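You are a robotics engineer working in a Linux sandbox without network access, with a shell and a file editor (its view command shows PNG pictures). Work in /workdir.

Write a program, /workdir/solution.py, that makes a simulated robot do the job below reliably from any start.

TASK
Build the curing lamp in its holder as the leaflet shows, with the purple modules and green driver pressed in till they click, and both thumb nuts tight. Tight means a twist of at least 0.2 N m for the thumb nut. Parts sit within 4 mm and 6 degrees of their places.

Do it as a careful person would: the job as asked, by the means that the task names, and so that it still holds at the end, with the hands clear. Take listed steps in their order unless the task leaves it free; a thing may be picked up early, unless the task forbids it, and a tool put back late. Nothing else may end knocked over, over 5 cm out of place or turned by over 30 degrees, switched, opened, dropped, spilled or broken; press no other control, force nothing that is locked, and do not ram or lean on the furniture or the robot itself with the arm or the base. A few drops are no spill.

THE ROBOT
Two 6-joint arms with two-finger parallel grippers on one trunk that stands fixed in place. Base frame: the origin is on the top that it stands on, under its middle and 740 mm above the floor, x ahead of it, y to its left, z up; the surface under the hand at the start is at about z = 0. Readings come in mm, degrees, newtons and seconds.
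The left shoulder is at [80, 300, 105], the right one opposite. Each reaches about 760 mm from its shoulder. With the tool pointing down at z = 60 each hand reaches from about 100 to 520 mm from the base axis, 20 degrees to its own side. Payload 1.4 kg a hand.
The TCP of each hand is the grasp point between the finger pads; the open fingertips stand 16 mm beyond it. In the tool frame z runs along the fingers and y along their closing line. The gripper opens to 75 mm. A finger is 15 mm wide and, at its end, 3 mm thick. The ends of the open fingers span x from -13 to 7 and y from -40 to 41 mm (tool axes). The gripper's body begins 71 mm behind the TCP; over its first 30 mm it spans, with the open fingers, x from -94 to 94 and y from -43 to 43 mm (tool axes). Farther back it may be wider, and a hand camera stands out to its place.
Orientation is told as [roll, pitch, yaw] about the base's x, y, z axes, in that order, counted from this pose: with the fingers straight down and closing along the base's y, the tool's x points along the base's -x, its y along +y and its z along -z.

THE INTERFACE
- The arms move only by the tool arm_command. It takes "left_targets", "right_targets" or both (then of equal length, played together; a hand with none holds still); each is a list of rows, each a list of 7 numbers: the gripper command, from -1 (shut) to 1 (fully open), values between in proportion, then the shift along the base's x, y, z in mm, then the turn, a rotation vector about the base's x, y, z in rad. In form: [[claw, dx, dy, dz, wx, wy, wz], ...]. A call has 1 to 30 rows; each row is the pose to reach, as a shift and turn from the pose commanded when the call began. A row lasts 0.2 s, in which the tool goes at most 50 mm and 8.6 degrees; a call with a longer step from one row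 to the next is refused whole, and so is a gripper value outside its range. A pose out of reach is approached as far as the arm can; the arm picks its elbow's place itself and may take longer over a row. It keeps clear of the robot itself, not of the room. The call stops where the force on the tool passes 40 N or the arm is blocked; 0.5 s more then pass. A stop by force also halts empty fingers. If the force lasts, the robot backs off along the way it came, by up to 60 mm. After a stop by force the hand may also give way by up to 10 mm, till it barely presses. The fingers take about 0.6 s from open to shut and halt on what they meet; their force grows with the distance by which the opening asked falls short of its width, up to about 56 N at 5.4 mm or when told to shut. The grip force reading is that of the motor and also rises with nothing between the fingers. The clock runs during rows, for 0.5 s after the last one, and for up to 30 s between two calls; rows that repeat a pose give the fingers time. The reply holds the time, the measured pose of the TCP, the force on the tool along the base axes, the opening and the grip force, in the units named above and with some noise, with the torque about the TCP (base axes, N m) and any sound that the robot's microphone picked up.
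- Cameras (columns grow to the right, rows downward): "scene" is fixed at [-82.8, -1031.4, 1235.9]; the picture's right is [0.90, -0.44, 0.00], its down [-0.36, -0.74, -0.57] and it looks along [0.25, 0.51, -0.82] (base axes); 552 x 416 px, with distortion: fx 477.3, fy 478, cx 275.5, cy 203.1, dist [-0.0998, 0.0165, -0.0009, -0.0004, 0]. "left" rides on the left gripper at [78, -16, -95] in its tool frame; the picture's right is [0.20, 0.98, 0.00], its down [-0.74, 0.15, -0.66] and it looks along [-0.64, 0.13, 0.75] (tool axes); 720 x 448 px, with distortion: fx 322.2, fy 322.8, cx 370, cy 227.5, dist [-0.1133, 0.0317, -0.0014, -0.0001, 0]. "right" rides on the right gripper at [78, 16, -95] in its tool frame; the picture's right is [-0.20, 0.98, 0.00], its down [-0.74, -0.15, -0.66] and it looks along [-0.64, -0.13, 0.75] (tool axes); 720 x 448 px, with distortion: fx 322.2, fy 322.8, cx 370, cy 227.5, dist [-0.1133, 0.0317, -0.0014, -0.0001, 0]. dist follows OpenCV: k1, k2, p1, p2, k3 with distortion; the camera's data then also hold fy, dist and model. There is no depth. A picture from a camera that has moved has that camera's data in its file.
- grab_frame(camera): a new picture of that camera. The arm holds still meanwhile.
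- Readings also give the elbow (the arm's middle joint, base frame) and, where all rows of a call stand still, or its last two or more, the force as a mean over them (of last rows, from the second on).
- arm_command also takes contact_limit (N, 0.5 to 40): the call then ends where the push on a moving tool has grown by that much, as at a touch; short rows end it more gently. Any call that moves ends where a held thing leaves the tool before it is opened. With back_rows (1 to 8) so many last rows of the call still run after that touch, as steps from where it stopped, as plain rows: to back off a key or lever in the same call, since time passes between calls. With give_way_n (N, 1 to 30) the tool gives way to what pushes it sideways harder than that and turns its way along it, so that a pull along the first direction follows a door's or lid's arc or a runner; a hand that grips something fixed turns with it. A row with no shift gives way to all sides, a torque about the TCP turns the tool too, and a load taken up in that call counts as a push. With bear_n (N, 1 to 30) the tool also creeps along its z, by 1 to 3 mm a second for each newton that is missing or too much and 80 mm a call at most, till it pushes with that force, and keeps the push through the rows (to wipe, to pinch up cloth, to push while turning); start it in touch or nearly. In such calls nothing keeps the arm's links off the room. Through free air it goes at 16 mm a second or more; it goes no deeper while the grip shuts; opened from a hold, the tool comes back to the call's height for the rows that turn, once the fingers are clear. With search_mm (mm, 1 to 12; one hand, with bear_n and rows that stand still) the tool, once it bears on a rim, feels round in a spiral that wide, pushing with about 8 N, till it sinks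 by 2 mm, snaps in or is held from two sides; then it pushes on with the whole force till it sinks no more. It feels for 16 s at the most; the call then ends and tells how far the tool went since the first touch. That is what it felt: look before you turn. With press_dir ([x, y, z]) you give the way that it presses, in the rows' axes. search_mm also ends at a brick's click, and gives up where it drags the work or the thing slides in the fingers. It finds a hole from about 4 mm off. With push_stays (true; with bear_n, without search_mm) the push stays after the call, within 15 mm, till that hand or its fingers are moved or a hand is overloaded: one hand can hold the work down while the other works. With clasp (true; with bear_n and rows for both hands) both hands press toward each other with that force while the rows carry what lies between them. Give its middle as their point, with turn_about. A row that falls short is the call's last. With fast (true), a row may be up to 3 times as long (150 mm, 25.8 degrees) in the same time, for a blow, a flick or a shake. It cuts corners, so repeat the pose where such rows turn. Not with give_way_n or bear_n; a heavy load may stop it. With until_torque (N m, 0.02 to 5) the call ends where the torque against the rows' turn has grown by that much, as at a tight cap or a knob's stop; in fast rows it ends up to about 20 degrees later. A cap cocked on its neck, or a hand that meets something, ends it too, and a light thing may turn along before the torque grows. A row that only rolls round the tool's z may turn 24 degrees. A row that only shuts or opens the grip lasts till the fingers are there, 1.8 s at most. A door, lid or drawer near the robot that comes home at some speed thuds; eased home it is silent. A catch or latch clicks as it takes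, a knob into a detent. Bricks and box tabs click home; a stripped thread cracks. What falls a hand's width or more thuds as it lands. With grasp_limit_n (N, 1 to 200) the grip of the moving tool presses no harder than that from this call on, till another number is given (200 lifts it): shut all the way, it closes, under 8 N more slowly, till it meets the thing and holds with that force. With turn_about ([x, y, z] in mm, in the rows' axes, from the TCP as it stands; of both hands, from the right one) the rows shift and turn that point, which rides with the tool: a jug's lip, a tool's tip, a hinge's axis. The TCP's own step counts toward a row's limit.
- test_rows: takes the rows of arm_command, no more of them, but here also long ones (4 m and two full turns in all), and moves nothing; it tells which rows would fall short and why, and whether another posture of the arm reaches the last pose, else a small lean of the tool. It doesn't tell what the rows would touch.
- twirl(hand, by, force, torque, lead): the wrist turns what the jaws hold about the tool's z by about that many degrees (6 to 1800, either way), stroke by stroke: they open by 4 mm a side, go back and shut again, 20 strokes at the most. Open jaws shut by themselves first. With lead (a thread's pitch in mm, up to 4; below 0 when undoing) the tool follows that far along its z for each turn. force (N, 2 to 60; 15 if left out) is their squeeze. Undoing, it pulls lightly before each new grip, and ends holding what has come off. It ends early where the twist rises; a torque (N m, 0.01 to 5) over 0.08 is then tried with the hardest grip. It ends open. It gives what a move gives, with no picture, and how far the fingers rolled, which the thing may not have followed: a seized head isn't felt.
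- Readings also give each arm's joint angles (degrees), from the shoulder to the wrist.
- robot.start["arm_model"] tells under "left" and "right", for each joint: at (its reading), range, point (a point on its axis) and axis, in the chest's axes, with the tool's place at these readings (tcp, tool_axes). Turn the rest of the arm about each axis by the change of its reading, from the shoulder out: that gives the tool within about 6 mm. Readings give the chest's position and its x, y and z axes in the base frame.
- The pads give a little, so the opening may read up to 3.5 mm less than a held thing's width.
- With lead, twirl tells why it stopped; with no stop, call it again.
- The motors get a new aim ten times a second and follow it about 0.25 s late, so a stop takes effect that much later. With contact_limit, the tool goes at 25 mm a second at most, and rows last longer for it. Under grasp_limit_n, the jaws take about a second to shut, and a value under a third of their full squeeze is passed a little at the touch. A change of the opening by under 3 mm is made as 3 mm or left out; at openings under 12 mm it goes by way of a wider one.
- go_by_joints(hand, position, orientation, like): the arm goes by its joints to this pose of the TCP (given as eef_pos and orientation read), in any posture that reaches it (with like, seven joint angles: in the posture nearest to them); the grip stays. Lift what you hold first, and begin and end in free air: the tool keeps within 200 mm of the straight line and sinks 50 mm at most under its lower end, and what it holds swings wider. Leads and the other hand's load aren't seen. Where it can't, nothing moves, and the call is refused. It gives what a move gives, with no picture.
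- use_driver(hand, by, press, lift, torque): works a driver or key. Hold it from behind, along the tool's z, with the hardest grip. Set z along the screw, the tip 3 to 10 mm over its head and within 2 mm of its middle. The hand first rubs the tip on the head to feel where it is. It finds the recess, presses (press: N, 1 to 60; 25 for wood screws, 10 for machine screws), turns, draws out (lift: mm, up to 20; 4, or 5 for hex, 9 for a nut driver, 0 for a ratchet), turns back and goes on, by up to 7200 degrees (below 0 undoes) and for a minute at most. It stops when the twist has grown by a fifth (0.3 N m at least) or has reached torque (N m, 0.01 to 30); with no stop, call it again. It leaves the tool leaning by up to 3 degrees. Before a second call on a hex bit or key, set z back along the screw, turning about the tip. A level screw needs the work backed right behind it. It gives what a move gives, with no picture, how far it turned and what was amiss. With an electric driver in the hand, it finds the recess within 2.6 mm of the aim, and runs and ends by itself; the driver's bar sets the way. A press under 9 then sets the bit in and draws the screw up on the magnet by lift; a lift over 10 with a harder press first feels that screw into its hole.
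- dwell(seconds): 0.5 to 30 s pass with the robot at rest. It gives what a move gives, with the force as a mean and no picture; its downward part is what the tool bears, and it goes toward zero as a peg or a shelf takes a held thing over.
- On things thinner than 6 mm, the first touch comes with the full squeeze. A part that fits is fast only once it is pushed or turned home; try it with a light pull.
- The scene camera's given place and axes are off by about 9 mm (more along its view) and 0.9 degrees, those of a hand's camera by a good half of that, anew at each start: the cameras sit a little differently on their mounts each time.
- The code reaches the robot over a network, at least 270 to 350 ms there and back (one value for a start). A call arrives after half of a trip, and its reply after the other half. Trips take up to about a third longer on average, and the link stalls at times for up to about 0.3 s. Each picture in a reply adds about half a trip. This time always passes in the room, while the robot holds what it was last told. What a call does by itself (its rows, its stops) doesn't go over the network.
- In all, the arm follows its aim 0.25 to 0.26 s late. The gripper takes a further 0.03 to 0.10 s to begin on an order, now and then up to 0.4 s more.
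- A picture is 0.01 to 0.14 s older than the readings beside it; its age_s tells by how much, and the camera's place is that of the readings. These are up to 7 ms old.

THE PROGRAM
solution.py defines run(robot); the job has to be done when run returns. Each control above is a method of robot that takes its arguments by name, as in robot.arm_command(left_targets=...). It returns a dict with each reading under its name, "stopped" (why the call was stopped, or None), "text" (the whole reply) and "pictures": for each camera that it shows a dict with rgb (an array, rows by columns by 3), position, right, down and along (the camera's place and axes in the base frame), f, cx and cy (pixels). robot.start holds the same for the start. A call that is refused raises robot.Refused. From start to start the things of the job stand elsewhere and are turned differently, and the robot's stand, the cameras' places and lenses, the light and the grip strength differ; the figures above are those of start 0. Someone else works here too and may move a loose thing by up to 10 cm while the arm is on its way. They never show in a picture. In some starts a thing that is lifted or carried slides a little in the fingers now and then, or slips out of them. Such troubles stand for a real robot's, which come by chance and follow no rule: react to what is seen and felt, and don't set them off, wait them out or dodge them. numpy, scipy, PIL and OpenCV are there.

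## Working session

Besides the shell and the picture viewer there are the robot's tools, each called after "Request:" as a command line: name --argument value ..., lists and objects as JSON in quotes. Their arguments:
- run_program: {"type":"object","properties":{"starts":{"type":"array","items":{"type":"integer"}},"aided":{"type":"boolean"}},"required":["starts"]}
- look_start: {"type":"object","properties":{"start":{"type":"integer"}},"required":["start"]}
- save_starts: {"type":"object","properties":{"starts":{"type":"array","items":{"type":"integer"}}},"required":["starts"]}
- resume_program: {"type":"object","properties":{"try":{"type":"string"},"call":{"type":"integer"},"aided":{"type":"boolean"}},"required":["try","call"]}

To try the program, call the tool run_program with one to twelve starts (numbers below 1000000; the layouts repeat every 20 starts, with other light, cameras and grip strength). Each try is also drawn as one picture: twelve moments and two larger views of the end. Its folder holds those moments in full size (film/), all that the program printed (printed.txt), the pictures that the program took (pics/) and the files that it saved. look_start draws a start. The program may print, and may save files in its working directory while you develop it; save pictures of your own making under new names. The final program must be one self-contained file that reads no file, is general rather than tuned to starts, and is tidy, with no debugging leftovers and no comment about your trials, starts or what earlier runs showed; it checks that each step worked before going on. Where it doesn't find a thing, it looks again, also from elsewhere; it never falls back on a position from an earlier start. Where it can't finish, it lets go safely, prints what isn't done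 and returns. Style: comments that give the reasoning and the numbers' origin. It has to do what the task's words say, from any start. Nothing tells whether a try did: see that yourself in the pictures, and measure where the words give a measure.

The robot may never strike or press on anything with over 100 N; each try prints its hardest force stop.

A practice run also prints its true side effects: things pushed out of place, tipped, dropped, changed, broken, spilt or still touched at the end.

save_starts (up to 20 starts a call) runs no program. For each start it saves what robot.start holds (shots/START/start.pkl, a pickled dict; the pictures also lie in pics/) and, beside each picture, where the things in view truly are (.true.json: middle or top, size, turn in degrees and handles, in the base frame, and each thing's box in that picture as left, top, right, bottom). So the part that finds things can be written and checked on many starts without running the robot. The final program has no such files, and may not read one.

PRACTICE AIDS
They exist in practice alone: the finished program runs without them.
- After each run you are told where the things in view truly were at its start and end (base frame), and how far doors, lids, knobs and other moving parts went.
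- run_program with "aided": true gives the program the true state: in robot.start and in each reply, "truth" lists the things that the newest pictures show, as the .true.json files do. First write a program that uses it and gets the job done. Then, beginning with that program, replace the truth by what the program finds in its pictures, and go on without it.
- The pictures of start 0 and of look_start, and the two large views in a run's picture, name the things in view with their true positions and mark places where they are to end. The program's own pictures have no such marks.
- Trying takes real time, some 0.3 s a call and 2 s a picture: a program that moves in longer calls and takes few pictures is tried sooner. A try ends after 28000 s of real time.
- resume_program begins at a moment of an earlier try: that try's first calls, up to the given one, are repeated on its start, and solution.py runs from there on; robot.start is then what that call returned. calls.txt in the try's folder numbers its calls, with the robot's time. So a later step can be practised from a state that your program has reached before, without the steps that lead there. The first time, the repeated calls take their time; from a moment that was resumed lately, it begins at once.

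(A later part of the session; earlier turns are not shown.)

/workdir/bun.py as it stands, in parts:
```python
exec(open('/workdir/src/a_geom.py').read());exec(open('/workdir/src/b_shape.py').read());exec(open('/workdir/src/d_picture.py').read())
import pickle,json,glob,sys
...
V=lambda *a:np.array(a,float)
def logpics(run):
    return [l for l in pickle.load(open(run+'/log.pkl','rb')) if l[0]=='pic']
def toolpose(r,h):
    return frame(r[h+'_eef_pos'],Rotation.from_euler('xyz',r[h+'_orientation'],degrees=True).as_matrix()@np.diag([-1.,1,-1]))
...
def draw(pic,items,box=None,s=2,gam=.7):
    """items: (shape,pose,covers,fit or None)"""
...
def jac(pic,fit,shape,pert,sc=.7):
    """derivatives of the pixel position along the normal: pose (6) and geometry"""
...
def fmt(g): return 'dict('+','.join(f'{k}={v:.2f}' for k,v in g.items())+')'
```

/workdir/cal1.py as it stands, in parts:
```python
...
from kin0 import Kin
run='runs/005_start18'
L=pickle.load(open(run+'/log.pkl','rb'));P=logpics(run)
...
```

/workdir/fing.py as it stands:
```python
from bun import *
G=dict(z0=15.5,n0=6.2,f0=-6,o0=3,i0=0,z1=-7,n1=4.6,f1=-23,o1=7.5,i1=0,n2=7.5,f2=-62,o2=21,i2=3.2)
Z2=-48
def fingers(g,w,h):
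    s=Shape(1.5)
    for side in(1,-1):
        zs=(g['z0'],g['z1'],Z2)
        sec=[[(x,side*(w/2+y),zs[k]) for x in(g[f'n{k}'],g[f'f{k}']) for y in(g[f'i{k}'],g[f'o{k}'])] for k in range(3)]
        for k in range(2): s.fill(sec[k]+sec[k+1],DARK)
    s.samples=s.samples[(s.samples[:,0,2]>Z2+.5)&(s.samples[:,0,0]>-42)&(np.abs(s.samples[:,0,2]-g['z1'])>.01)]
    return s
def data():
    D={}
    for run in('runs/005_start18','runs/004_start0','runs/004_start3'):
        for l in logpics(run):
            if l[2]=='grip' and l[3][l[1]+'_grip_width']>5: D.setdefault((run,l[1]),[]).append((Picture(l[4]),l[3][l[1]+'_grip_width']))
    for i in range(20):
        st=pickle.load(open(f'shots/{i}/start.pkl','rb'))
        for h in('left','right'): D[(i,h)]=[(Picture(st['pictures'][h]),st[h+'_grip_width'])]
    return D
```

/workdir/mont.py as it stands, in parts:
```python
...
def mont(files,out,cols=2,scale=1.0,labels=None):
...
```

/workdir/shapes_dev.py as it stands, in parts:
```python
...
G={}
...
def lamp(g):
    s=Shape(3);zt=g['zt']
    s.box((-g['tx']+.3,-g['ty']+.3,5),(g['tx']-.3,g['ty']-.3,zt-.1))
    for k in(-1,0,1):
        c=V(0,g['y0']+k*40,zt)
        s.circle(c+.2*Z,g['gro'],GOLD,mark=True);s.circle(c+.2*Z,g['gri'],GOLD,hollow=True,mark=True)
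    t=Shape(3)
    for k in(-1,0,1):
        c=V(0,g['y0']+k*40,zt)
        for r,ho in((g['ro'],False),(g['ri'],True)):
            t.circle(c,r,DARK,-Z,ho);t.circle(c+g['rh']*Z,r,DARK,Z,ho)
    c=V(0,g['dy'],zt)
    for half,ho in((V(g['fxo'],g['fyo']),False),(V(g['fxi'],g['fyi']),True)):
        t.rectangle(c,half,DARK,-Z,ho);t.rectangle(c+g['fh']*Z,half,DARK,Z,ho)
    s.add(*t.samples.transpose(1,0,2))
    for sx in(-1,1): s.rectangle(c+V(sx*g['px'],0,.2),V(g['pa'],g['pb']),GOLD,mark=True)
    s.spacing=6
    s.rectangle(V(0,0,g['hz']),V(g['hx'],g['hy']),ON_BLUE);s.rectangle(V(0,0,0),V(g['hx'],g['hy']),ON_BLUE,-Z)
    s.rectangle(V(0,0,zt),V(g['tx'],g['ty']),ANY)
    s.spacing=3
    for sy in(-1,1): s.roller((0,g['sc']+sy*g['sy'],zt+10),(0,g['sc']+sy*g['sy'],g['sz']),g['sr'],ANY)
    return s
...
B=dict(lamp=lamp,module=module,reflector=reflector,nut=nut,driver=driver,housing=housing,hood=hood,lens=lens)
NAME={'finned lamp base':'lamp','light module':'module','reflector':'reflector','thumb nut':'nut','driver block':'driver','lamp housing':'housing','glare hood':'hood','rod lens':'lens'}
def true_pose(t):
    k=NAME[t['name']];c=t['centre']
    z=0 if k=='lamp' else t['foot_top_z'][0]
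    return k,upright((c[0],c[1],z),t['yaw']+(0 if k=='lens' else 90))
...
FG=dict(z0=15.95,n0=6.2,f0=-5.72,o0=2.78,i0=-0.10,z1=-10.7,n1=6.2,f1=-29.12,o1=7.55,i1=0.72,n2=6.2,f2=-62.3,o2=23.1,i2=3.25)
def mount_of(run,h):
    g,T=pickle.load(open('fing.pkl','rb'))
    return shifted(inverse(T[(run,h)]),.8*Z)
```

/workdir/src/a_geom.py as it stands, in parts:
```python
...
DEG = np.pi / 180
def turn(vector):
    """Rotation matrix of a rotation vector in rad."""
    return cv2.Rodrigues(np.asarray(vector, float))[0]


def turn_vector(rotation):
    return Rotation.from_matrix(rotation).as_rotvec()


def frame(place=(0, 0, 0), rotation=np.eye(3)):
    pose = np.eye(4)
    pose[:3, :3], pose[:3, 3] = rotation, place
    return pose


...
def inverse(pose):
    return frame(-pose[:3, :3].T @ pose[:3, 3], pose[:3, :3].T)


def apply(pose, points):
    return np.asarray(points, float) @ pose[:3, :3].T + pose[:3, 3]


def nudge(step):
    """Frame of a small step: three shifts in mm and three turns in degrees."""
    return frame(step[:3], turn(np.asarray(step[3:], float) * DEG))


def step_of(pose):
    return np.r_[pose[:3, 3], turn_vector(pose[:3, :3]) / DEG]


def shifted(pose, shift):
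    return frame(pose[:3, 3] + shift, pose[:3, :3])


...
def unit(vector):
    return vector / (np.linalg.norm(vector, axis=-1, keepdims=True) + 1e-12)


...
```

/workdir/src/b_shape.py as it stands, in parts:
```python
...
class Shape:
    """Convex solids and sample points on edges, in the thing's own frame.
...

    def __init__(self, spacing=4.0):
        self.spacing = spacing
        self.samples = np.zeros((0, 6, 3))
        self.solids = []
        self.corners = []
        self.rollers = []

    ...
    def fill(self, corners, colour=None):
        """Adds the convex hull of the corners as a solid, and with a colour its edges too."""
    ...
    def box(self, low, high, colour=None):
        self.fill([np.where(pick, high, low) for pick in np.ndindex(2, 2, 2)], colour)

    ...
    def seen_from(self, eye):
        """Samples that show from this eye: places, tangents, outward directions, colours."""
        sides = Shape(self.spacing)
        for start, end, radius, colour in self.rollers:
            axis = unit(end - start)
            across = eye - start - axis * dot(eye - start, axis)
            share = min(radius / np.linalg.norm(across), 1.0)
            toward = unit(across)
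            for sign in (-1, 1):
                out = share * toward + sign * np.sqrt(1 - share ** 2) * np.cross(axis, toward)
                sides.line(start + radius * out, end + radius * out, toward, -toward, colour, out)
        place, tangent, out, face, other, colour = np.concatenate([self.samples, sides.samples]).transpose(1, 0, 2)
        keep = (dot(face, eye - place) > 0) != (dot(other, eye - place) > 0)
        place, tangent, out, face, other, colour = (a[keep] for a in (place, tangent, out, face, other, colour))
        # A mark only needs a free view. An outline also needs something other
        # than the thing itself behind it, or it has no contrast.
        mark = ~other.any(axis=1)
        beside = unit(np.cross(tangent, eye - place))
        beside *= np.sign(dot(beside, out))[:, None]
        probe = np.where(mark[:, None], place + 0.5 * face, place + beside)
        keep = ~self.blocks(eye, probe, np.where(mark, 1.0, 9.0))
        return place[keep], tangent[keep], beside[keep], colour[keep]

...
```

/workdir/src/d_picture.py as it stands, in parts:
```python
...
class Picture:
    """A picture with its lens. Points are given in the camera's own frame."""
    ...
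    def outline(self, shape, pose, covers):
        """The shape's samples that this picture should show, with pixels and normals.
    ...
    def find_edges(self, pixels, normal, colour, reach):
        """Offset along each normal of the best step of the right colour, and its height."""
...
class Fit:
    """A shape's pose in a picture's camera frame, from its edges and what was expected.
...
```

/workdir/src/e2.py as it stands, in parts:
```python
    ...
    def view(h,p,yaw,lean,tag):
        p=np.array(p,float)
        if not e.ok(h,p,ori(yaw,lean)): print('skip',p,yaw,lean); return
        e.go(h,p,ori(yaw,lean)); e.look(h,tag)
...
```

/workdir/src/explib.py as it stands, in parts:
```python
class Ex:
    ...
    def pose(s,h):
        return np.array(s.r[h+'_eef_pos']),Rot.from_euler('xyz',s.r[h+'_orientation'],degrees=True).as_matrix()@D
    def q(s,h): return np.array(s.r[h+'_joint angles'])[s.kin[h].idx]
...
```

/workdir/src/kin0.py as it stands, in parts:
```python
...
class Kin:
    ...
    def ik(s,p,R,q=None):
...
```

View /workdir/v/a.png

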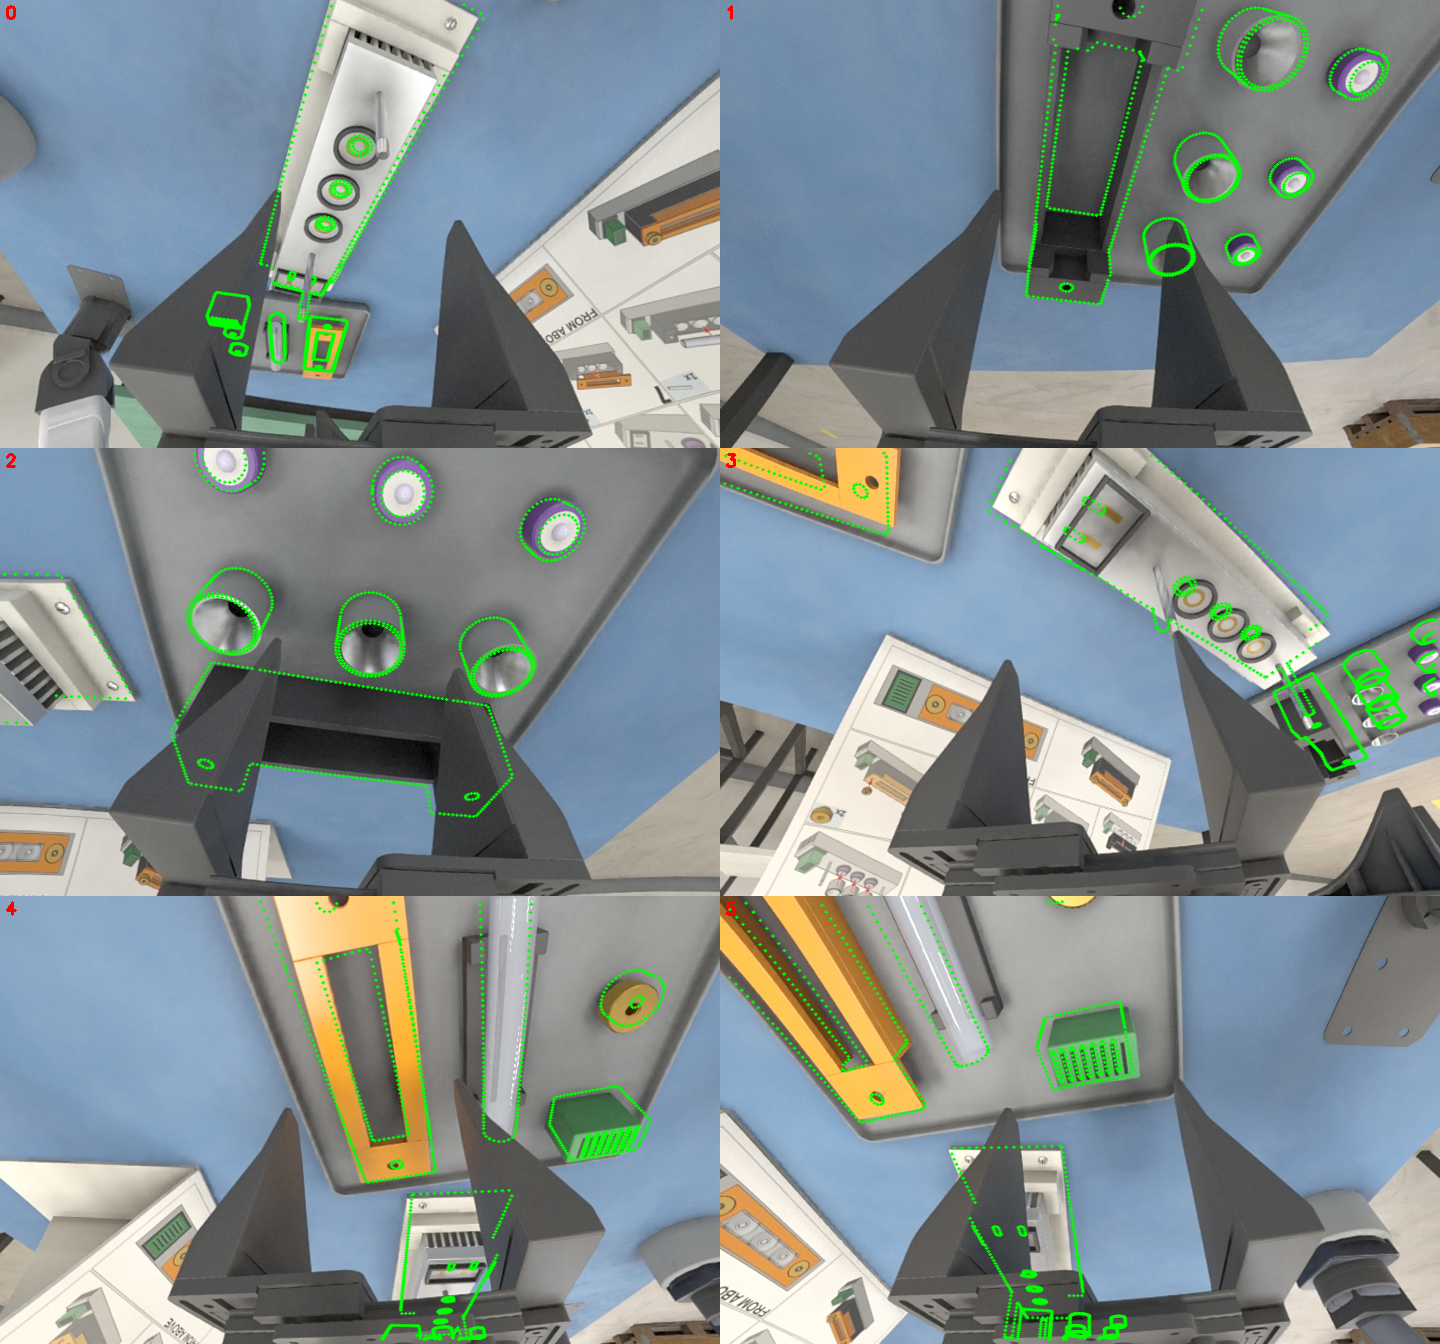

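```bash
cd /workdir && python - <<'E'
s=open('src/a_geom.py').read()
s=s.replace('''def shifted(pose''','''def carry(pose):
    """Matrix that takes a small step in the pose's own axes to the same step in its parent's."""
    rotation = pose[:3, :3]
    lever = np.cross(pose[:3, 3], rotation.T).T * DEG
    return np.block([[rotation, lever], [np.zeros((3, 3)), rotation]])


def shifted(pose''')
open('src/a_geom.py','w').write(s)
s=open('src/b_shape.py').read()
s=s.replace('''    def __init__(self, spacing=4.0):
        self.spacing = spacing
''','''    def __init__(self, spacing=4.0, one_colour=True):
        self.spacing, self.one_colour = spacing, one_colour
''').replace('''        # A mark only needs a free view. An outline also needs something other
        # than the thing itself behind it, or it has no contrast.
        mark = ~other.any(axis=1)''','''        # A mark only needs a free view. On a thing of one colour an outline also
        # needs something else behind it, or it has no contrast.
        mark = ~other.any(axis=1) | (not self.one_colour)''').replace("place + 0.5 * face, place + beside)","place + 0.5 * unit(eye - place), place + beside)")
open('src/b_shape.py','w').write(s)
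s=open('shapes_dev.py').read()
s=s.replace("s=Shape(3);zt=g['zt']","s=Shape(3,False);zt=g['zt']")
s+='''
def hand_cover(w):
    s=fing.fingers(FG,w,'');
    for side in(1,-1): s.fill([(x,side*(w/2+y),z) for z,xs,ys in((-46,(-62,7),(0,24)),(-62,(-75,9),(0,27))) for x in xs for y in ys])
    s.box((-94,-75,-110),(9,75,-61));return s
'''
open('shapes_dev.py','w').write(s)
E
cat > cal2.py <<'E'
from shapes_dev import *
import bun,time
bun.GAMMA=float(sys.argv[1])
run='runs/005_start18'
P=[l for l in logpics(run) if l[2]!='grip']
things={}
for l in P:
    for t in l[5]:
        if t['name'] in NAME: things[(t['name'],*t['centre'])]=true_pose(t)
kinds=[k for k,T in things.values()];T0=[T for k,T in things.values()];TT=[T.copy() for T in T0]
pics=[Picture(l[4]) for l in P];mt={h:mount_of(run,h) for h in('left','right')}
C0=[toolpose(l[3],l[1])@mt[l[1]] for l in P];C=[c.copy() for c in C0]
try: C,TT,G2=pickle.load(open('cal2.pkl','rb'));[G[k].update({a:v for a,v in G2[k].items() if a in G[k]}) for k in G];sched=[3,3,2,2]
except FileNotFoundError: sched=[14,14,9,9,6,4,3,3,2]
cover=hand_cover(75)
keys=[(k,a) for k in G for a in G[k]];NG=len(keys);G0={k:dict(v) for k,v in G.items()}
for it,reach in enumerate(sched):
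    t0=time.time()
    S={k:B[k](G[k]) for k in B}
    pert={k:[B[k]({**G[k],a:G[k][a]+.01}) for a in G[k]] if reach<=6 else [] for k in B}
    n=NG+6*len(TT)+6*len(P);H=np.zeros((n,n));b=np.zeros(n);FF={}
    for i,(l,pic) in enumerate(zip(P,pics)):
        rel=[inverse(C[i])@T for T in TT]
        for j,k in enumerate(kinds):
            if np.linalg.norm(rel[j][:3,3])>(420 if k=='lamp' else 300): continue
            cov=[(cover,inverse(mt[l[1]]))]+[(S[kinds[m]],rel[m]) for m in range(len(TT)) if m!=j]
            f=Fit.__new__(Fit);f.pose=rel[j];f.place,px,f.normal,c=pic.outline(S[k],rel[j],cov)
            if len(px)<10: continue
            o,hh=pic.find_edges(px,f.normal,c,reach);f.goal=px+o[:,None]*f.normal;f.trust=np.clip(hh/4-1,0,2)/2;f.miss=o*min(1,3/reach)*(.1 if reach>6 else 1);f.found=(f.trust>0)&(np.abs(o)<1);f.count=f.found.sum()
            if not (f.trust>0).sum()>5: continue
            FF[i,j]=f
            r,Jp,Jg=jac(pic,f,S[k],pert[k],max(.7,reach/2.5))
            gi=[keys.index((k,a)) for a in G[k]] if pert[k] else []
            idx=np.r_[gi,NG+6*j+np.arange(6),NG+6*len(TT)+6*i+np.arange(6)].astype(int)
            J=np.c_[Jg,Jp,-Jp@carry(inverse(rel[j]))]
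            H[np.ix_(idx,idx)]+=J.T@J;b[idx]+=J.T@r
        sl=slice(NG+6*len(TT)+6*i,NG+6*len(TT)+6*i+6);Pr=np.diag(1/V(8,8,8,3,3,3)**2)
        H[sl,sl]+=Pr;b[sl]-=Pr@step_of(inverse(C0[i])@C[i])
    for j in range(len(TT)):
        sl=slice(NG+6*j,NG+6*j+6);Pr=np.diag(1/V(.1,.1,.05,.02,.02,.1)**2);H[sl,sl]+=Pr;b[sl]-=Pr@step_of(inverse(T0[j])@TT[j])
    for m,(k,a) in enumerate(keys): H[m,m]+=.5;b[m]-=.2*(G[k][a]-G0[k][a])
    x=np.linalg.solve(H,b)
    for (k,a),v in zip(keys,x): G[k][a]+=v
    TT=[T@nudge(x[NG+6*j:][:6]) for j,T in enumerate(TT)];C=[c@nudge(x[NG+6*len(TT)+6*i:][:6]) for i,c in enumerate(C)]
    print(reach,{k:(round(float(np.mean([f.found.mean() for (i,j),f in FF.items() if kinds[j]==k])),2),round(float(np.std(np.concatenate([f.miss[f.found] for (i,j),f in FF.items() if kinds[j]==k]))),2)) for k in B},round(time.time()-t0),flush=True)
for k in G: print(k,fmt(G[k]))
for k,a,c in zip(kinds,T0,TT): print(k,step_of(inverse(a)@c))
pickle.dump((C,TT,G),open('cal2.pkl','wb'))
pickle.dump([(l[1],l[2],l[3],c,H[NG+6*len(TT)+6*i:,NG+6*len(TT)+6*i:][:6,:6]) for i,(l,c) in enumerate(zip(P,C))],open('cal2_cams.pkl','wb'))
mont([draw(pics[i],[f for (a,j),f in FF.items() if a==i],(100,0,660,320),1.3) for i in(27,3,19,69,36,57,8,45)],'v/a.png',2)
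E
time python cal2.py 1
```

```text
14 {'lamp': (0.11, 0.01), 'module': (0.26, 0.01), 'reflector': (0.24, 0.01), 'nut': (0.1, 0.01), 'driver': (0.13, 0.01), 'housing': (0.32, 0.01), 'hood': (0.14, 0.01), 'lens': (0.14, 0.01)} 2
14 {'lamp': (0.3, 0.01), 'module': (0.87, 0.01), 'reflector': (0.38, 0.01), 'nut': (0.21, 0.01), 'driver': (0.4, 0.01), 'housing': (0.65, 0.01), 'hood': (0.43, 0.01), 'lens': (0.23, 0.01)} 2
9 {'lamp': (0.39, 0.01), 'module': (0.94, 0.01), 'reflector': (0.48, 0.02), 'nut': (0.33, 0.02), 'driver': (0.48, 0.02), 'housing': (0.77, 0.01), 'hood': (0.61, 0.02), 'lens': (0.44, 0.02)} 3
9 {'lamp': (0.44, 0.01), 'module': (0.95, 0.01), 'reflector': (0.51, 0.02), 'nut': (0.39, 0.02), 'driver': (0.51, 0.02), 'housing': (0.78, 0.01), 'hood': (0.65, 0.02), 'lens': (0.57, 0.02)} 2
6 {'lamp': (0.5, 0.22), 'module': (0.96, 0.16), 'reflector': (0.59, 0.23), 'nut': (0.51, 0.26), 'driver': (0.59, 0.26), 'housing': (0.8, 0.18), 'hood': (0.67, 0.23), 'lens': (0.63, 0.25)} 7
4 {'lamp': (0.63, 0.32), 'module': (0.99, 0.18), 'reflector': (0.65, 0.34), 'nut': (0.59, 0.36), 'driver': (0.69, 0.34), 'housing': (0.88, 0.2), 'hood': (0.77, 0.31), 'lens': (0.67, 0.34)} 7
3 {'lamp': (0.69, 0.42), 'module': (0.99, 0.23), 'reflector': (0.73, 0.43), 'nut': (0.63, 0.47), 'driver': (0.73, 0.42), 'housing': (0.88, 0.25), 'hood': (0.8, 0.37), 'lens': (0.7, 0.43)} 7
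3 {'lamp': (0.71, 0.41), 'module': (0.99, 0.23), 'reflector': (0.78, 0.33), 'nut': (0.66, 0.44), 'driver': (0.75, 0.38), 'housing': (0.88, 0.24), 'hood': (0.83, 0.36), 'lens': (0.72, 0.39)} 7
2 {'lamp': (0.72, 0.4), 'module': (0.99, 0.23), 'reflector': (0.84, 0.28), 'nut': (0.68, 0.41), 'driver': (0.77, 0.36), 'housing': (0.88, 0.24), 'hood': (0.84, 0.34), 'lens': (0.73, 0.38)} 7
lamp dict(zt=45.08,y0=23.21,gro=7.86,gri=4.80,ro=15.99,ri=12.82,rh=3.64,dy=-103.45,fxo=26.03,fyo=17.85,fxi=22.85,fyi=13.68,fh=3.38,px=10.65,pa=2.45,pb=6.99,hx=45.22,hy=159.10,hz=4.98,sy=78.41,sr=2.95,tx=27.54,ty=124.78,sz=111.54,sc=23.14)
module dict(r=11.82,h=13.12,z0=0.83,wr=8.54,wz=13.95)
reflector dict(r=16.52,h=27.92,ri=14.91,z0=-0.40,rb=16.51)
nut dict(r=13.00,h=15.77,z0=6.42,hr=3.27,hz=15.00)
driver dict(x=21.67,y=12.56,z0=0.89,h=35.82,sx=0.99,sy=9.05,sp=5.00,sz=36.25)
housing dict(x=24.94,y=91.97,h=56.07,yb=61.22,yc=68.28,xw=20.06,hw=35.33,xn=10.78,hn=37.24,hr=3.97,hy=78.13,xo=25.06)
hood dict(x=24.78,y=91.82,h=23.78,hf=19.40,yw=57.99,xw=11.96,ys=59.11,xs=25.10,xi=20.66,hr=3.87,hy=77.89)
lens dict(r=9.88,y=66.78)
reflector [-0.17 -0.03 -0.01  0.   -0.   -0.  ]
reflector [ 0.07 -0.1   0.01  0.    0.   -0.  ]
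reflector [ 0.34 -0.09 -0.    0.    0.    0.  ]
housing [ 0.27 -0.42  0.03 -0.01  0.    0.34]
lens [-0.22  0.   -0.09 -0.01 -0.   -0.19]
hood [ 0.44  0.03  0.1   0.01  0.01 -0.27]
module [-0.4   0.17  0.01  0.   -0.    0.  ]
module [-0.12  0.11 -0.01 -0.    0.   -0.  ]
module [ 0.18  0.09  0.   -0.    0.   -0.  ]
nut [-0.02 -0.02 -0.02  0.    0.   -0.  ]
nut [ 0.02  0.19  0.02 -0.    0.    0.  ]
driver [-0.18 -0.19  0.    0.    0.01 -0.22]
lamp [-0.19  0.28 -0.05 -0.02 -0.   -0.09]
real	0m47.847s
user	0m52.035s
sys	0m0.804s
```

View /workdir/v/a.png

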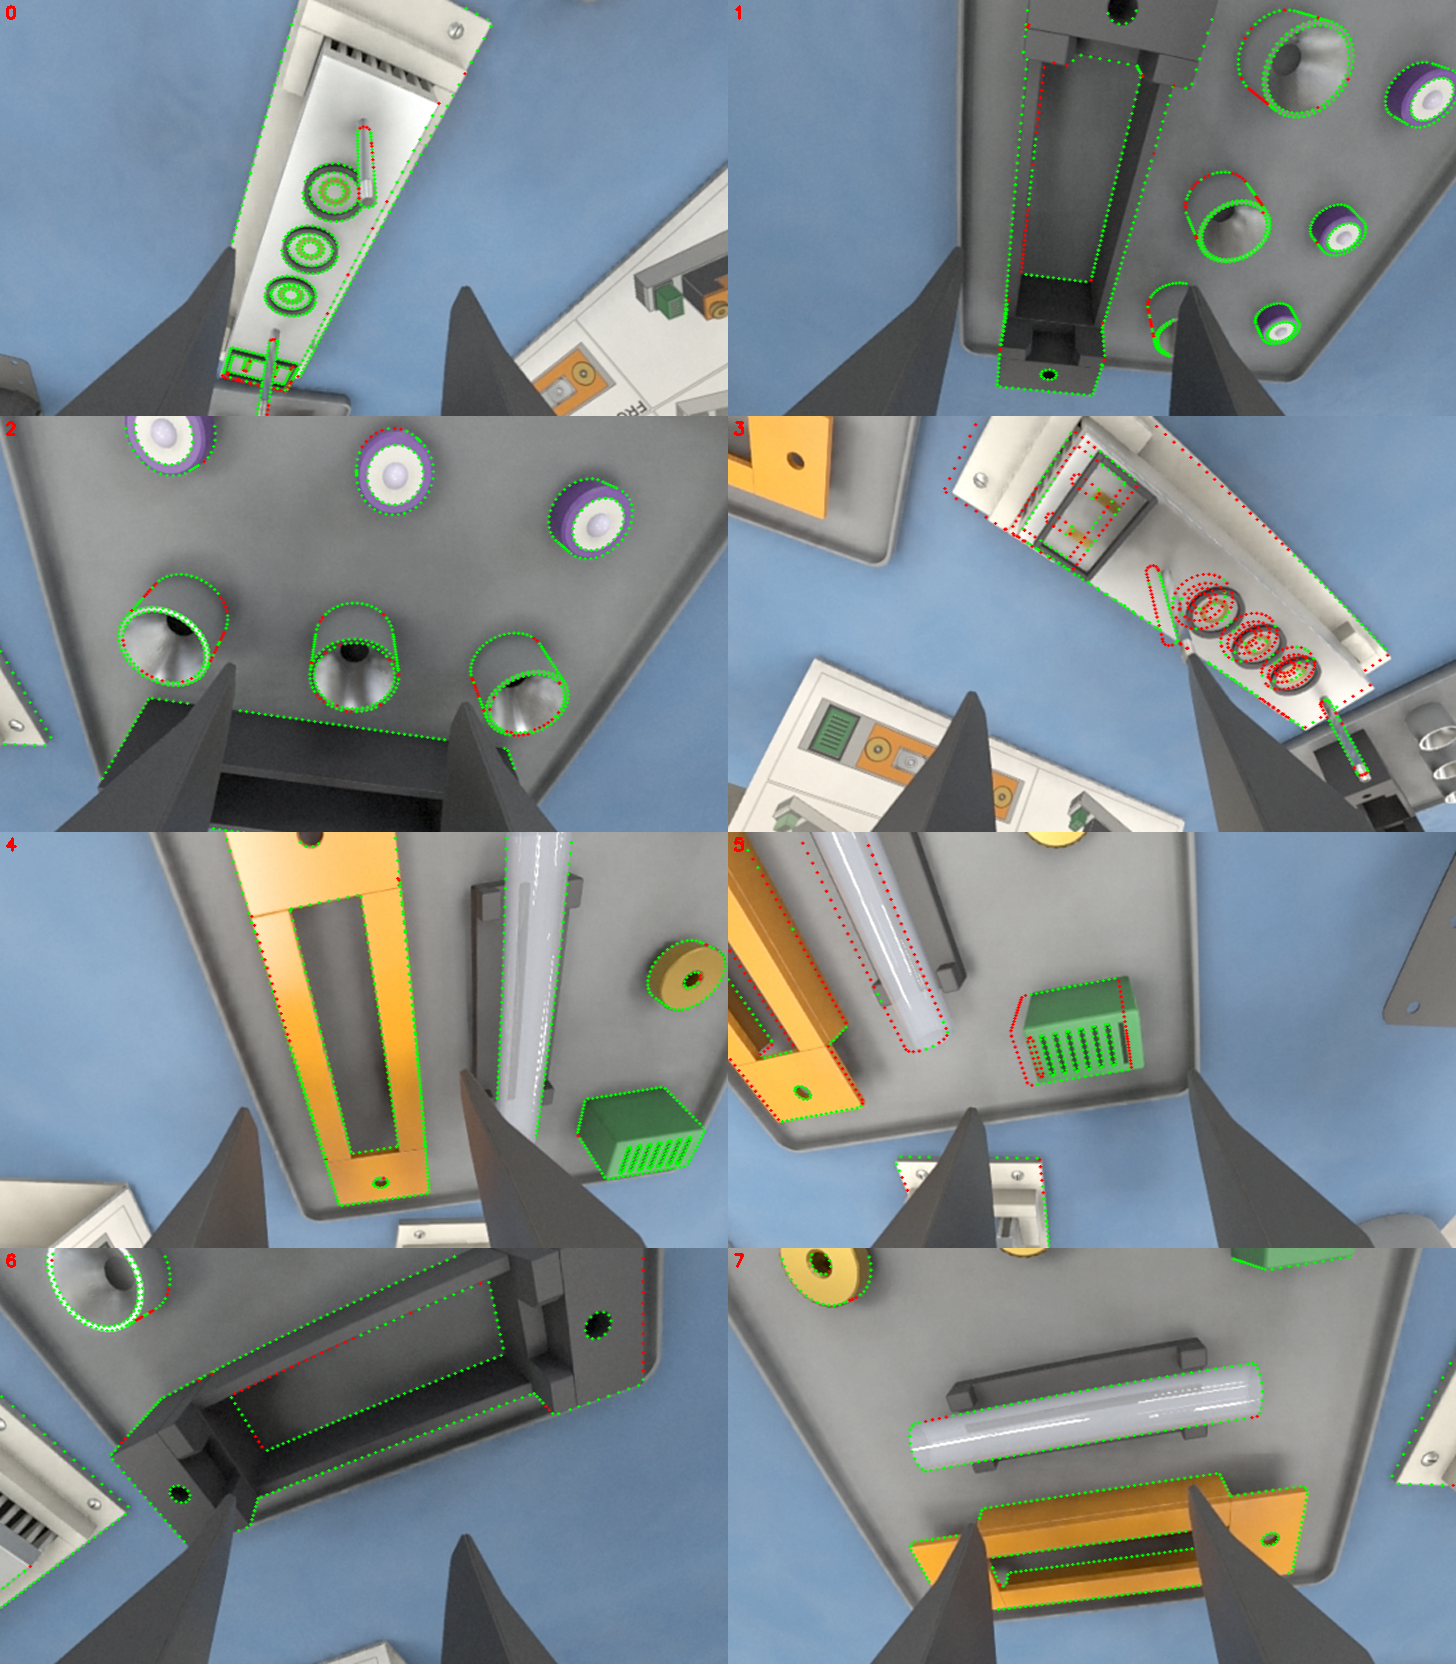

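```bash
cd /workdir && python - <<'E'
s=open('cal2.py').read()
s=s.replace("pickle.dump([(l[1],l[2],l[3],c,H","pickle.dump([(l[1],l[2],l[3],c,np.concatenate([f.found for (a,j),f in FF.items() if a==i]+[[0]]).mean(),H")
open('cal2.py','w').write(s)
E
python cal2.py 1 >/dev/null
cat > cal3.py <<'E'
from shapes_dev import *
from kin0 import Kin
from scipy.optimize import least_squares
run='runs/005_start18'
L=pickle.load(open(run+'/log.pkl','rb'))
cams=pickle.load(open('cal2_cams.pkl','rb'));C,TT,G2=pickle.load(open('cal2.pkl','rb'))
def geom(k,q):
    R=np.eye(3);t=np.zeros(3);P=[];A=[]
    for i in range(6):
        P.append(R@k.pt[i]+t);A.append(R@k.ax[i])
        Ri=turn(k.ax[i]*np.radians(q[i]-k.q0[i]));t=t+R@(k.pt[i]-Ri@k.pt[i]);R=R@Ri
    return np.array(P),np.array(A),frame(R@k.p0+t,R@k.R0)
def torque(k,q):
    P,A,T=geom(k,q);m=[(2,(P[1]+P[2])/2,1.0),(3,(P[2]+P[3])/2,1.0),(4,P[4],.4),(5,P[5],.4),(6,apply(T,[-35,0,-90]),.7)]
    return np.array([sum(w*np.cross(p-P[j],-Z)@A[j] for n,p,w in m if n>j) for j in range(6)])*9.81e-3
for h in('left','right'):
    k=Kin(L[0][1]['arm_model'][h],V(0,0,105));mt=mount_of(run,h)
    idx=[i for i,c in enumerate(cams) if c[0]==h]
    Q=[k.ik(toolpose(cams[i][2],h)[:3,3],toolpose(cams[i][2],h)[:3,:3],np.array(cams[i][2][h+'_joint angles'])[k.idx])[0] for i in idx]
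    TQ=np.array([torque(k,q) for q in Q]);good=[n for n,i in enumerate(idx) if cams[i][4]>.78]
    print(h,len(good),len(idx),'torque',TQ.mean(0),TQ.std(0))
    def cam(x,n): return geom(k,Q[n]+x[:6]+x[12:18]*TQ[n])[2]@mt@nudge(x[6:12])
    def err(x,n):
        e=frame([0,0,150]);a=cam(x,n)@e;b=cams[idx[n]][3]@e
        return np.r_[a[:3,3]-b[:3,3],turn_vector(a[:3,:3]@b[:3,:3].T)/DEG]
    for name,wm,ws in(('offsets',30,1e3),('+mount',1,1e3),('+sag',30,.5),('+sag+mount',1,.5)):
        f=lambda x:np.r_[np.ravel([err(x,n)*[1,1,1,3,3,3] for n in good]),x[:6]*.1,x[6:12]*wm*V(.5,.5,.5,2,2,2),x[12:]*ws]
        x=least_squares(f,np.zeros(18),loss='soft_l1').x
        E=np.array([err(x,n) for n in good]);print(name,'dq',x[:6],'mount',x[6:12],'sag',x[12:],'\n   rms',E.std(0))
    if len(sys.argv)>1:
        for n,i in enumerate(idx):
            if n not in good: C[i]=cam(x,n)
    else:
        for n in good: print(cams[idx[n]][1],Q[n].round(),err(x,n))
if len(sys.argv)>1: pickle.dump((C,TT,G2),open('cal2.pkl','wb'))
E
python cal3.py re >/dev/null; sed -i 's/sched=\[3,3,2,2\]/sched=[6,4,3,3,2]/' cal2.py; python cal2.py 1 >/dev/null; python cal3.py re > /dev/null; python cal2.py 1; python cal3.py
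```

```text
6 {'lamp': (0.75, 0.16), 'module': (0.98, 0.11), 'reflector': (0.65, 0.13), 'nut': (0.76, 0.18), 'driver': (0.91, 0.12), 'housing': (0.88, 0.12), 'hood': (0.88, 0.13), 'lens': (0.84, 0.15)} 7
4 {'lamp': (0.82, 0.27), 'module': (0.99, 0.17), 'reflector': (0.72, 0.27), 'nut': (0.78, 0.28), 'driver': (0.91, 0.17), 'housing': (0.88, 0.18), 'hood': (0.9, 0.21), 'lens': (0.88, 0.24)} 8
3 {'lamp': (0.84, 0.34), 'module': (0.99, 0.23), 'reflector': (0.78, 0.32), 'nut': (0.8, 0.37), 'driver': (0.93, 0.22), 'housing': (0.88, 0.24), 'hood': (0.91, 0.28), 'lens': (0.88, 0.32)} 6
3 {'lamp': (0.84, 0.33), 'module': (0.99, 0.23), 'reflector': (0.78, 0.27), 'nut': (0.8, 0.36), 'driver': (0.95, 0.23), 'housing': (0.88, 0.23), 'hood': (0.91, 0.27), 'lens': (0.88, 0.32)} 7
2 {'lamp': (0.85, 0.32), 'module': (0.99, 0.23), 'reflector': (0.84, 0.27), 'nut': (0.8, 0.37), 'driver': (0.96, 0.22), 'housing': (0.88, 0.23), 'hood': (0.91, 0.27), 'lens': (0.88, 0.32)} 8
lamp dict(zt=45.65,y0=24.79,gro=7.83,gri=4.76,ro=15.96,ri=12.75,rh=3.45,dy=-100.01,fxo=25.67,fyo=16.50,fxi=22.85,fyi=14.03,fh=4.57,px=10.48,pa=2.42,pb=6.89,hx=45.00,hy=159.82,hz=5.36,sy=78.12,sr=2.95,tx=27.26,ty=123.18,sz=111.70,sc=24.65)
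module dict(r=11.81,h=13.08,z0=0.81,wr=8.53,wz=13.91)
reflector dict(r=16.50,h=27.85,ri=14.89,z0=-0.42,rb=16.49)
nut dict(r=13.04,h=15.43,z0=6.18,hr=3.43,hz=15.00)
driver dict(x=21.61,y=12.57,z0=0.68,h=35.65,sx=1.00,sy=9.03,sp=4.99,sz=36.18)
housing dict(x=24.91,y=91.85,h=55.99,yb=61.15,yc=68.22,xw=20.02,hw=35.28,xn=10.77,hn=37.26,hr=3.96,hy=78.03,xo=25.03)
hood dict(x=24.87,y=91.90,h=23.82,hf=19.44,yw=58.05,xw=12.01,ys=59.21,xs=25.08,xi=20.78,hr=3.86,hy=77.95)
lens dict(r=9.86,y=66.66)
reflector [-0.24 -0.05 -0.02  0.   -0.01 -0.  ]
reflector [ 0.06 -0.05  0.02  0.    0.   -0.  ]
reflector [ 0.37  0.03  0.   -0.    0.01  0.  ]
housing [ 0.15 -0.32  0.02 -0.01  0.    0.37]
lens [-0.28  0.04 -0.15 -0.   -0.   -0.2 ]
hood [ 0.49  0.05  0.15 -0.    0.   -0.25]
module [-0.41  0.11  0.    0.   -0.    0.  ]
module [-0.07  0.1  -0.01 -0.    0.   -0.  ]
module [ 0.27  0.16  0.01 -0.    0.   -0.  ]
nut [-0.1   0.04  0.   -0.   -0.   -0.  ]
nut [-0.02  0.2  -0.   -0.   -0.    0.  ]
driver [-0.11 -0.34 -0.    0.02  0.02 -0.18]
lamp [-0.11  0.06 -0.03 -0.01  0.   -0.01]
left 33 33 torque [ 0.    5.85  5.05  0.16  0.   -0.  ] [0.   1.57 0.15 0.14 0.04 0.  ]
offsets dq [ 0.32  0.24 -0.35  0.51  0.43 -0.22] mount [-0.   -0.01 -0.01  0.01 -0.    0.  ] sag [ 0. -0.  0.  0. -0. -0.] 
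   rms [0.55 1.37 0.69 0.47 0.17 0.17]
+mount dq [ 0.27  0.2  -0.22  0.27  0.4  -0.25] mount [-0.17  0.36 -0.74  0.19  0.02  0.05] sag [-0. -0.  0.  0. -0. -0.] 
   rms [0.55 1.3  0.67 0.45 0.17 0.17]
+sag dq [ 0.31  0.37 -2.09  0.49  0.43 -0.24] mount [-0.   -0.01 -0.01  0.    0.    0.  ] sag [-0.   -0.02  0.34  0.11 -2.44 -0.01] 
   rms [0.49 1.3  0.59 0.45 0.16 0.17]
+sag+mount dq [ 0.26  0.34 -2.14  0.37  0.37 -0.27] mount [-0.18  0.13 -0.42  0.12  0.04  0.08] sag [ 0.   -0.02  0.37  0.09 -1.89 -0.01] 
   rms [0.51 1.25 0.59 0.44 0.17 0.17]
trayL [-6.  4. 93. 83. 90. -6.] [-0.47  0.36 -0.4  -0.13  0.07  0.17]
housing [-10.  24.  81.  75.  89. -11.] [-0.25 -0.76 -0.64  0.05 -0.15 -0.14]
housing [-17.  24.  82.  75.  90.  22.] [-0.26  1.16 -0.16 -0.02 -0.19  0.23]
housing [-19.  13.  96.  72.  90.  60.] [ 0.65  0.42 -0.01 -0.08 -0.06  0.14]
housing [-29.  20.  86.  74.  90.  51.] [-0.05  1.01 -0.04  0.1  -0.05  0.1 ]
housing [-11.   8. 102.  70.  90.  68.] [ 0.53 -1.68 -0.11 -0.34  0.04 -0.12]
housing [-16.  17.  91.  72.  90.  25.] [-0.53  0.51 -0.57 -0.16  0.06  0.15]
housing [-11.  17.  90.  72.  90. -10.] [-0.12 -0.88 -0.8  -0.03  0.01 -0.17]
housing [ -2.  18.  89.  73.  90. -47.] [-0.27 -0.39 -0.66 -0.08 -0.1  -0.26]
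housing [  7.   6. 105.  70.  90. -88.] [ 0.12 -0.85 -0.44 -0.39 -0.19 -0.26]
housing [ -11.    7.  102.   70.   90. -106.] [-0.24  2.13 -0.61  0.14 -0.18  0.07]
housing [ -6.  13.  96.  71.  90. -51.] [-0.19 -0.34 -0.71 -0.01 -0.07 -0.19]
refl [-14.   5. 105.  70.  90. -24.] [-0.53  1.23 -0.18  0.09  0.04  0.24]
refl [-14.   5. 107.  67.  90. -24.] [-0.01  0.4  -0.46  0.12 -0.01  0.04]
refl [-25. -20. 133.  47.  77. -32.] [-0.06  0.25 -0.38 -0.09  0.01 -0.12]
refl [-22.   6. 106.  67.  90.   8.] [-0.32  0.73 -0.2   0.14  0.14  0.09]
refl [-30.   3. 111.  67.  90.  44.] [0.17 1.24 0.24 0.02 0.11 0.26]
refl [-22.   6. 106.  67.  90.   9.] [ 0.38 -0.18 -0.22  0.13  0.11 -0.15]
refl [-14.   4. 109.  67.  90. -24.] [ 0.03  0.05 -0.06  0.19  0.04 -0.19]
refl [-15.   3. 115.  62.  90. -25.] [-0.35  1.81  0.12  0.22  0.01  0.15]
mod [-22.  -9. 128.  61.  90. -32.] [-0.67  2.14  0.47  0.4   0.04  0.08]
mod [-22.  -9. 132.  57.  90. -32.] [-0.49  2.21  0.34  0.41  0.11  0.09]
mod [-33. -26. 141.  50.  77. -41.] [-0.57  1.03  0.5   0.12  0.09  0.03]
mod [-28.  -8. 129.  59.  90.  -8.] [-0.18  1.17  0.38  0.34  0.27 -0.18]
mod [-36.  -9. 128.  61.  90.  24.] [-0.58  1.8   0.72  0.25  0.18  0.18]
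mod [-28.  -7. 124.  63.  90.  -7.] [-0.29  0.66  0.44  0.32  0.21 -0.22]
base [ 25.   6.  92.  81.  90. -19.] [-1.1  -1.77  0.05 -0.65  0.3  -0.27]
base [ 38.  10.  87.  79.  87. -42.] [-1.37 -2.5   0.88 -0.96  0.35 -0.23]
base [ 35.  17.  79.  79.  89. -11.] [-0.54 -0.86  0.53 -0.91  0.32  0.11]
base [ 46.  21.  74.  81.  87. -33.] [-2.07 -2.5   1.66 -1.29  0.58 -0.28]
base [38. 21. 74. 76. 91.  7.] [-0.54 -0.94  1.34 -1.03  0.25  0.09]
base [ 31.   6.  90.  80.  88. -28.] [-0.74 -0.63  0.53 -0.96  0.17  0.02]
base [ 0.  3. 94. 83. 90. -0.] [-0.34 -0.02 -0.69 -0.24  0.19  0.16]
right 36 41 torque [ 0.    5.98  5.04  0.18 -0.   -0.  ] [0.   1.86 0.16 0.16 0.04 0.  ]
offsets dq [ 0.47  1.08 -1.24  1.23  0.7  -2.04] mount [-0.02 -0.01 -0.01  0.   -0.    0.  ] sag [-0. -0.  0.  0. -0. -0.] 
   rms [0.84 1.64 0.98 0.19 0.12 0.16]
+mount dq [ 0.52  1.07 -1.23  1.17  0.71 -2.02] mount [-0.29  0.01 -0.2   0.09 -0.02  0.03] sag [ 0. -0.  0.  0. -0. -0.] 
   rms [0.83 1.62 0.98 0.19 0.13 0.16]
+sag dq [ 0.48  1.54 -4.42  1.14  0.7  -2.03] mount [-0.02 -0.01 -0.01  0.   -0.    0.  ] sag [ 0.   -0.07  0.64  0.66 -1.35 -0.  ] 
   rms [0.98 1.57 0.66 0.18 0.19 0.16]
+sag+mount dq [ 0.53  1.65 -4.98  0.78  0.71 -2.01] mount [-0.3   0.65 -1.29  0.09 -0.02  0.03] sag [ 0.   -0.08  0.79  0.88  0.08 -0.  ] 
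   rms [0.96 1.56 0.65 0.17 0.19 0.16]
trayR [ 4.  8. 91. 81. 90.  3.] [-0.1  -0.9  -0.52 -0.03  0.06  0.08]
hood [ 8. 29. 79. 72. 90. -1.] [-0.81  0.86 -1.19  0.01 -0.33  0.16]
hood [ 15.  27.  83.  70.  90. -35.] [-0.51  0.97 -0.51  0.16 -0.11  0.19]
hood [ 16.  14. 100.  66.  90. -84.] [ 0.65 -0.36  0.4  -0.23 -0.37  0.  ]
hood [ 27.  17.  97.  66.  90. -73.] [-0.83  0.92  0.15 -0.03 -0.22  0.01]
hood [  7.  15. 100.  66.  90. -93.] [ 0.81 -1.84  0.26 -0.16 -0.21 -0.06]
hood [ 12.  20.  92.  67.  90. -38.] [-0.45  0.63 -0.77  0.1  -0.11  0.19]
hood [ 8. 23. 89. 69. 90. -2.] [-0.46 -1.04 -0.87 -0.02 -0.27 -0.14]
hood [ 1. 26. 84. 70. 90. 35.] [-0.03 -1.51 -1.1   0.28 -0.16 -0.23]
hood [-9. 18. 95. 67. 90. 70.] [ 0.54 -1.48 -0.5  -0.25 -0.34 -0.08]
hood [  7.  14. 101.  65.  90.  87.] [ 0.21  0.84 -0.28  0.   -0.2   0.01]
hood [ 3. 20. 92. 67. 90. 38.] [ 0.02 -0.9  -1.15  0.09 -0.02 -0.14]
lens [  7.  13. 102.  65.  90.  -2.] [ 0.01  0.08 -0.49 -0.17 -0.12  0.03]
lens [ 16.   8. 108.  64.  90. -39.] [-0.17 -0.11 -0.38  0.    0.08  0.21]
lens [ 17.  -0. 116.  64.  90. -83.] [ 0.68 -1.05  0.52  0.05  0.07 -0.07]
lens [ 27.   1. 115.  64.  90. -73.] [-0.2   0.46  0.4   0.02  0.04  0.16]
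lens [ 13.   5. 110.  64.  90. -37.] [ 0.08 -1.42 -0.23 -0.1  -0.04 -0.16]
lens [  2.   7. 109.  64.  90.  31.] [ 0.06 -1.5  -0.34 -0.02 -0.01 -0.15]
lens [ -2.   0. 116.  64.  90.  77.] [ 0.54 -1.78 -0.41  0.01  0.2  -0.16]
lens [  2.   6. 110.  64.  90.  32.] [-0.3  -0.01 -0.34  0.02  0.1   0.16]
driver [ 24.  -3. 118.  65.  90.  14.] [-1.58  0.77  0.75  0.14  0.14  0.24]
driver [ 33.  -4. 119.  65.  90. -22.] [-1.38  0.81  0.37  0.1   0.05  0.1 ]
driver [ 40. -10. 124.  66.  90. -59.] [-1.34  1.03  1.49  0.07  0.21  0.22]
driver [ 32.  -6. 121.  65.  90. -19.] [-0.75 -0.03  0.35  0.05  0.   -0.16]
driver [ 16.  -7. 121.  65.  90.  46.] [-0.66 -0.37  0.66  0.13  0.14 -0.1 ]
driver [ 12. -17. 129.  68.  90.  91.] [-0.22 -0.73  0.86  0.01  0.48 -0.1 ]
driver [ 18. -10. 124.  66.  90.  48.] [-1.05  0.77  0.96  0.17  0.3   0.25]
nut [-11.  -3. 122.  60.  90. -21.] [ 0.23 -4.07 -0.   -0.22  0.16 -0.09]
nut [-11.  -2. 124.  57.  90. -21.] [ 0.62 -4.18  0.15 -0.14  0.1  -0.16]
nut [-18.  -0. 119.  61.  90.  11.] [-0.16 -3.96 -0.01 -0.2   0.3  -0.25]
nut [-10.   1. 117.  63.  90. -20.] [ 0.31 -2.74 -0.15 -0.11  0.22  0.12]
base [38. 16. 81. 83. 90. -7.] [-2.11  1.57  0.03  0.26  0.08  0.27]
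base [ 46.  21.  73.  82.  87. -33.] [-3.13  1.99  0.46  0.39  0.11  0.21]
base [44. 26. 66. 80. 90. -1.] [-2.85  0.37  0.78  0.29  0.1  -0.17]
base [ 43.  17.  77.  82.  89. -17.] [-2.31  0.27  1.13  0.48 -0.16 -0.03]
base [-0.  3. 94. 83. 90. -0.] [ 0.18 -2.93 -0.48  0.02  0.05 -0.17]
```

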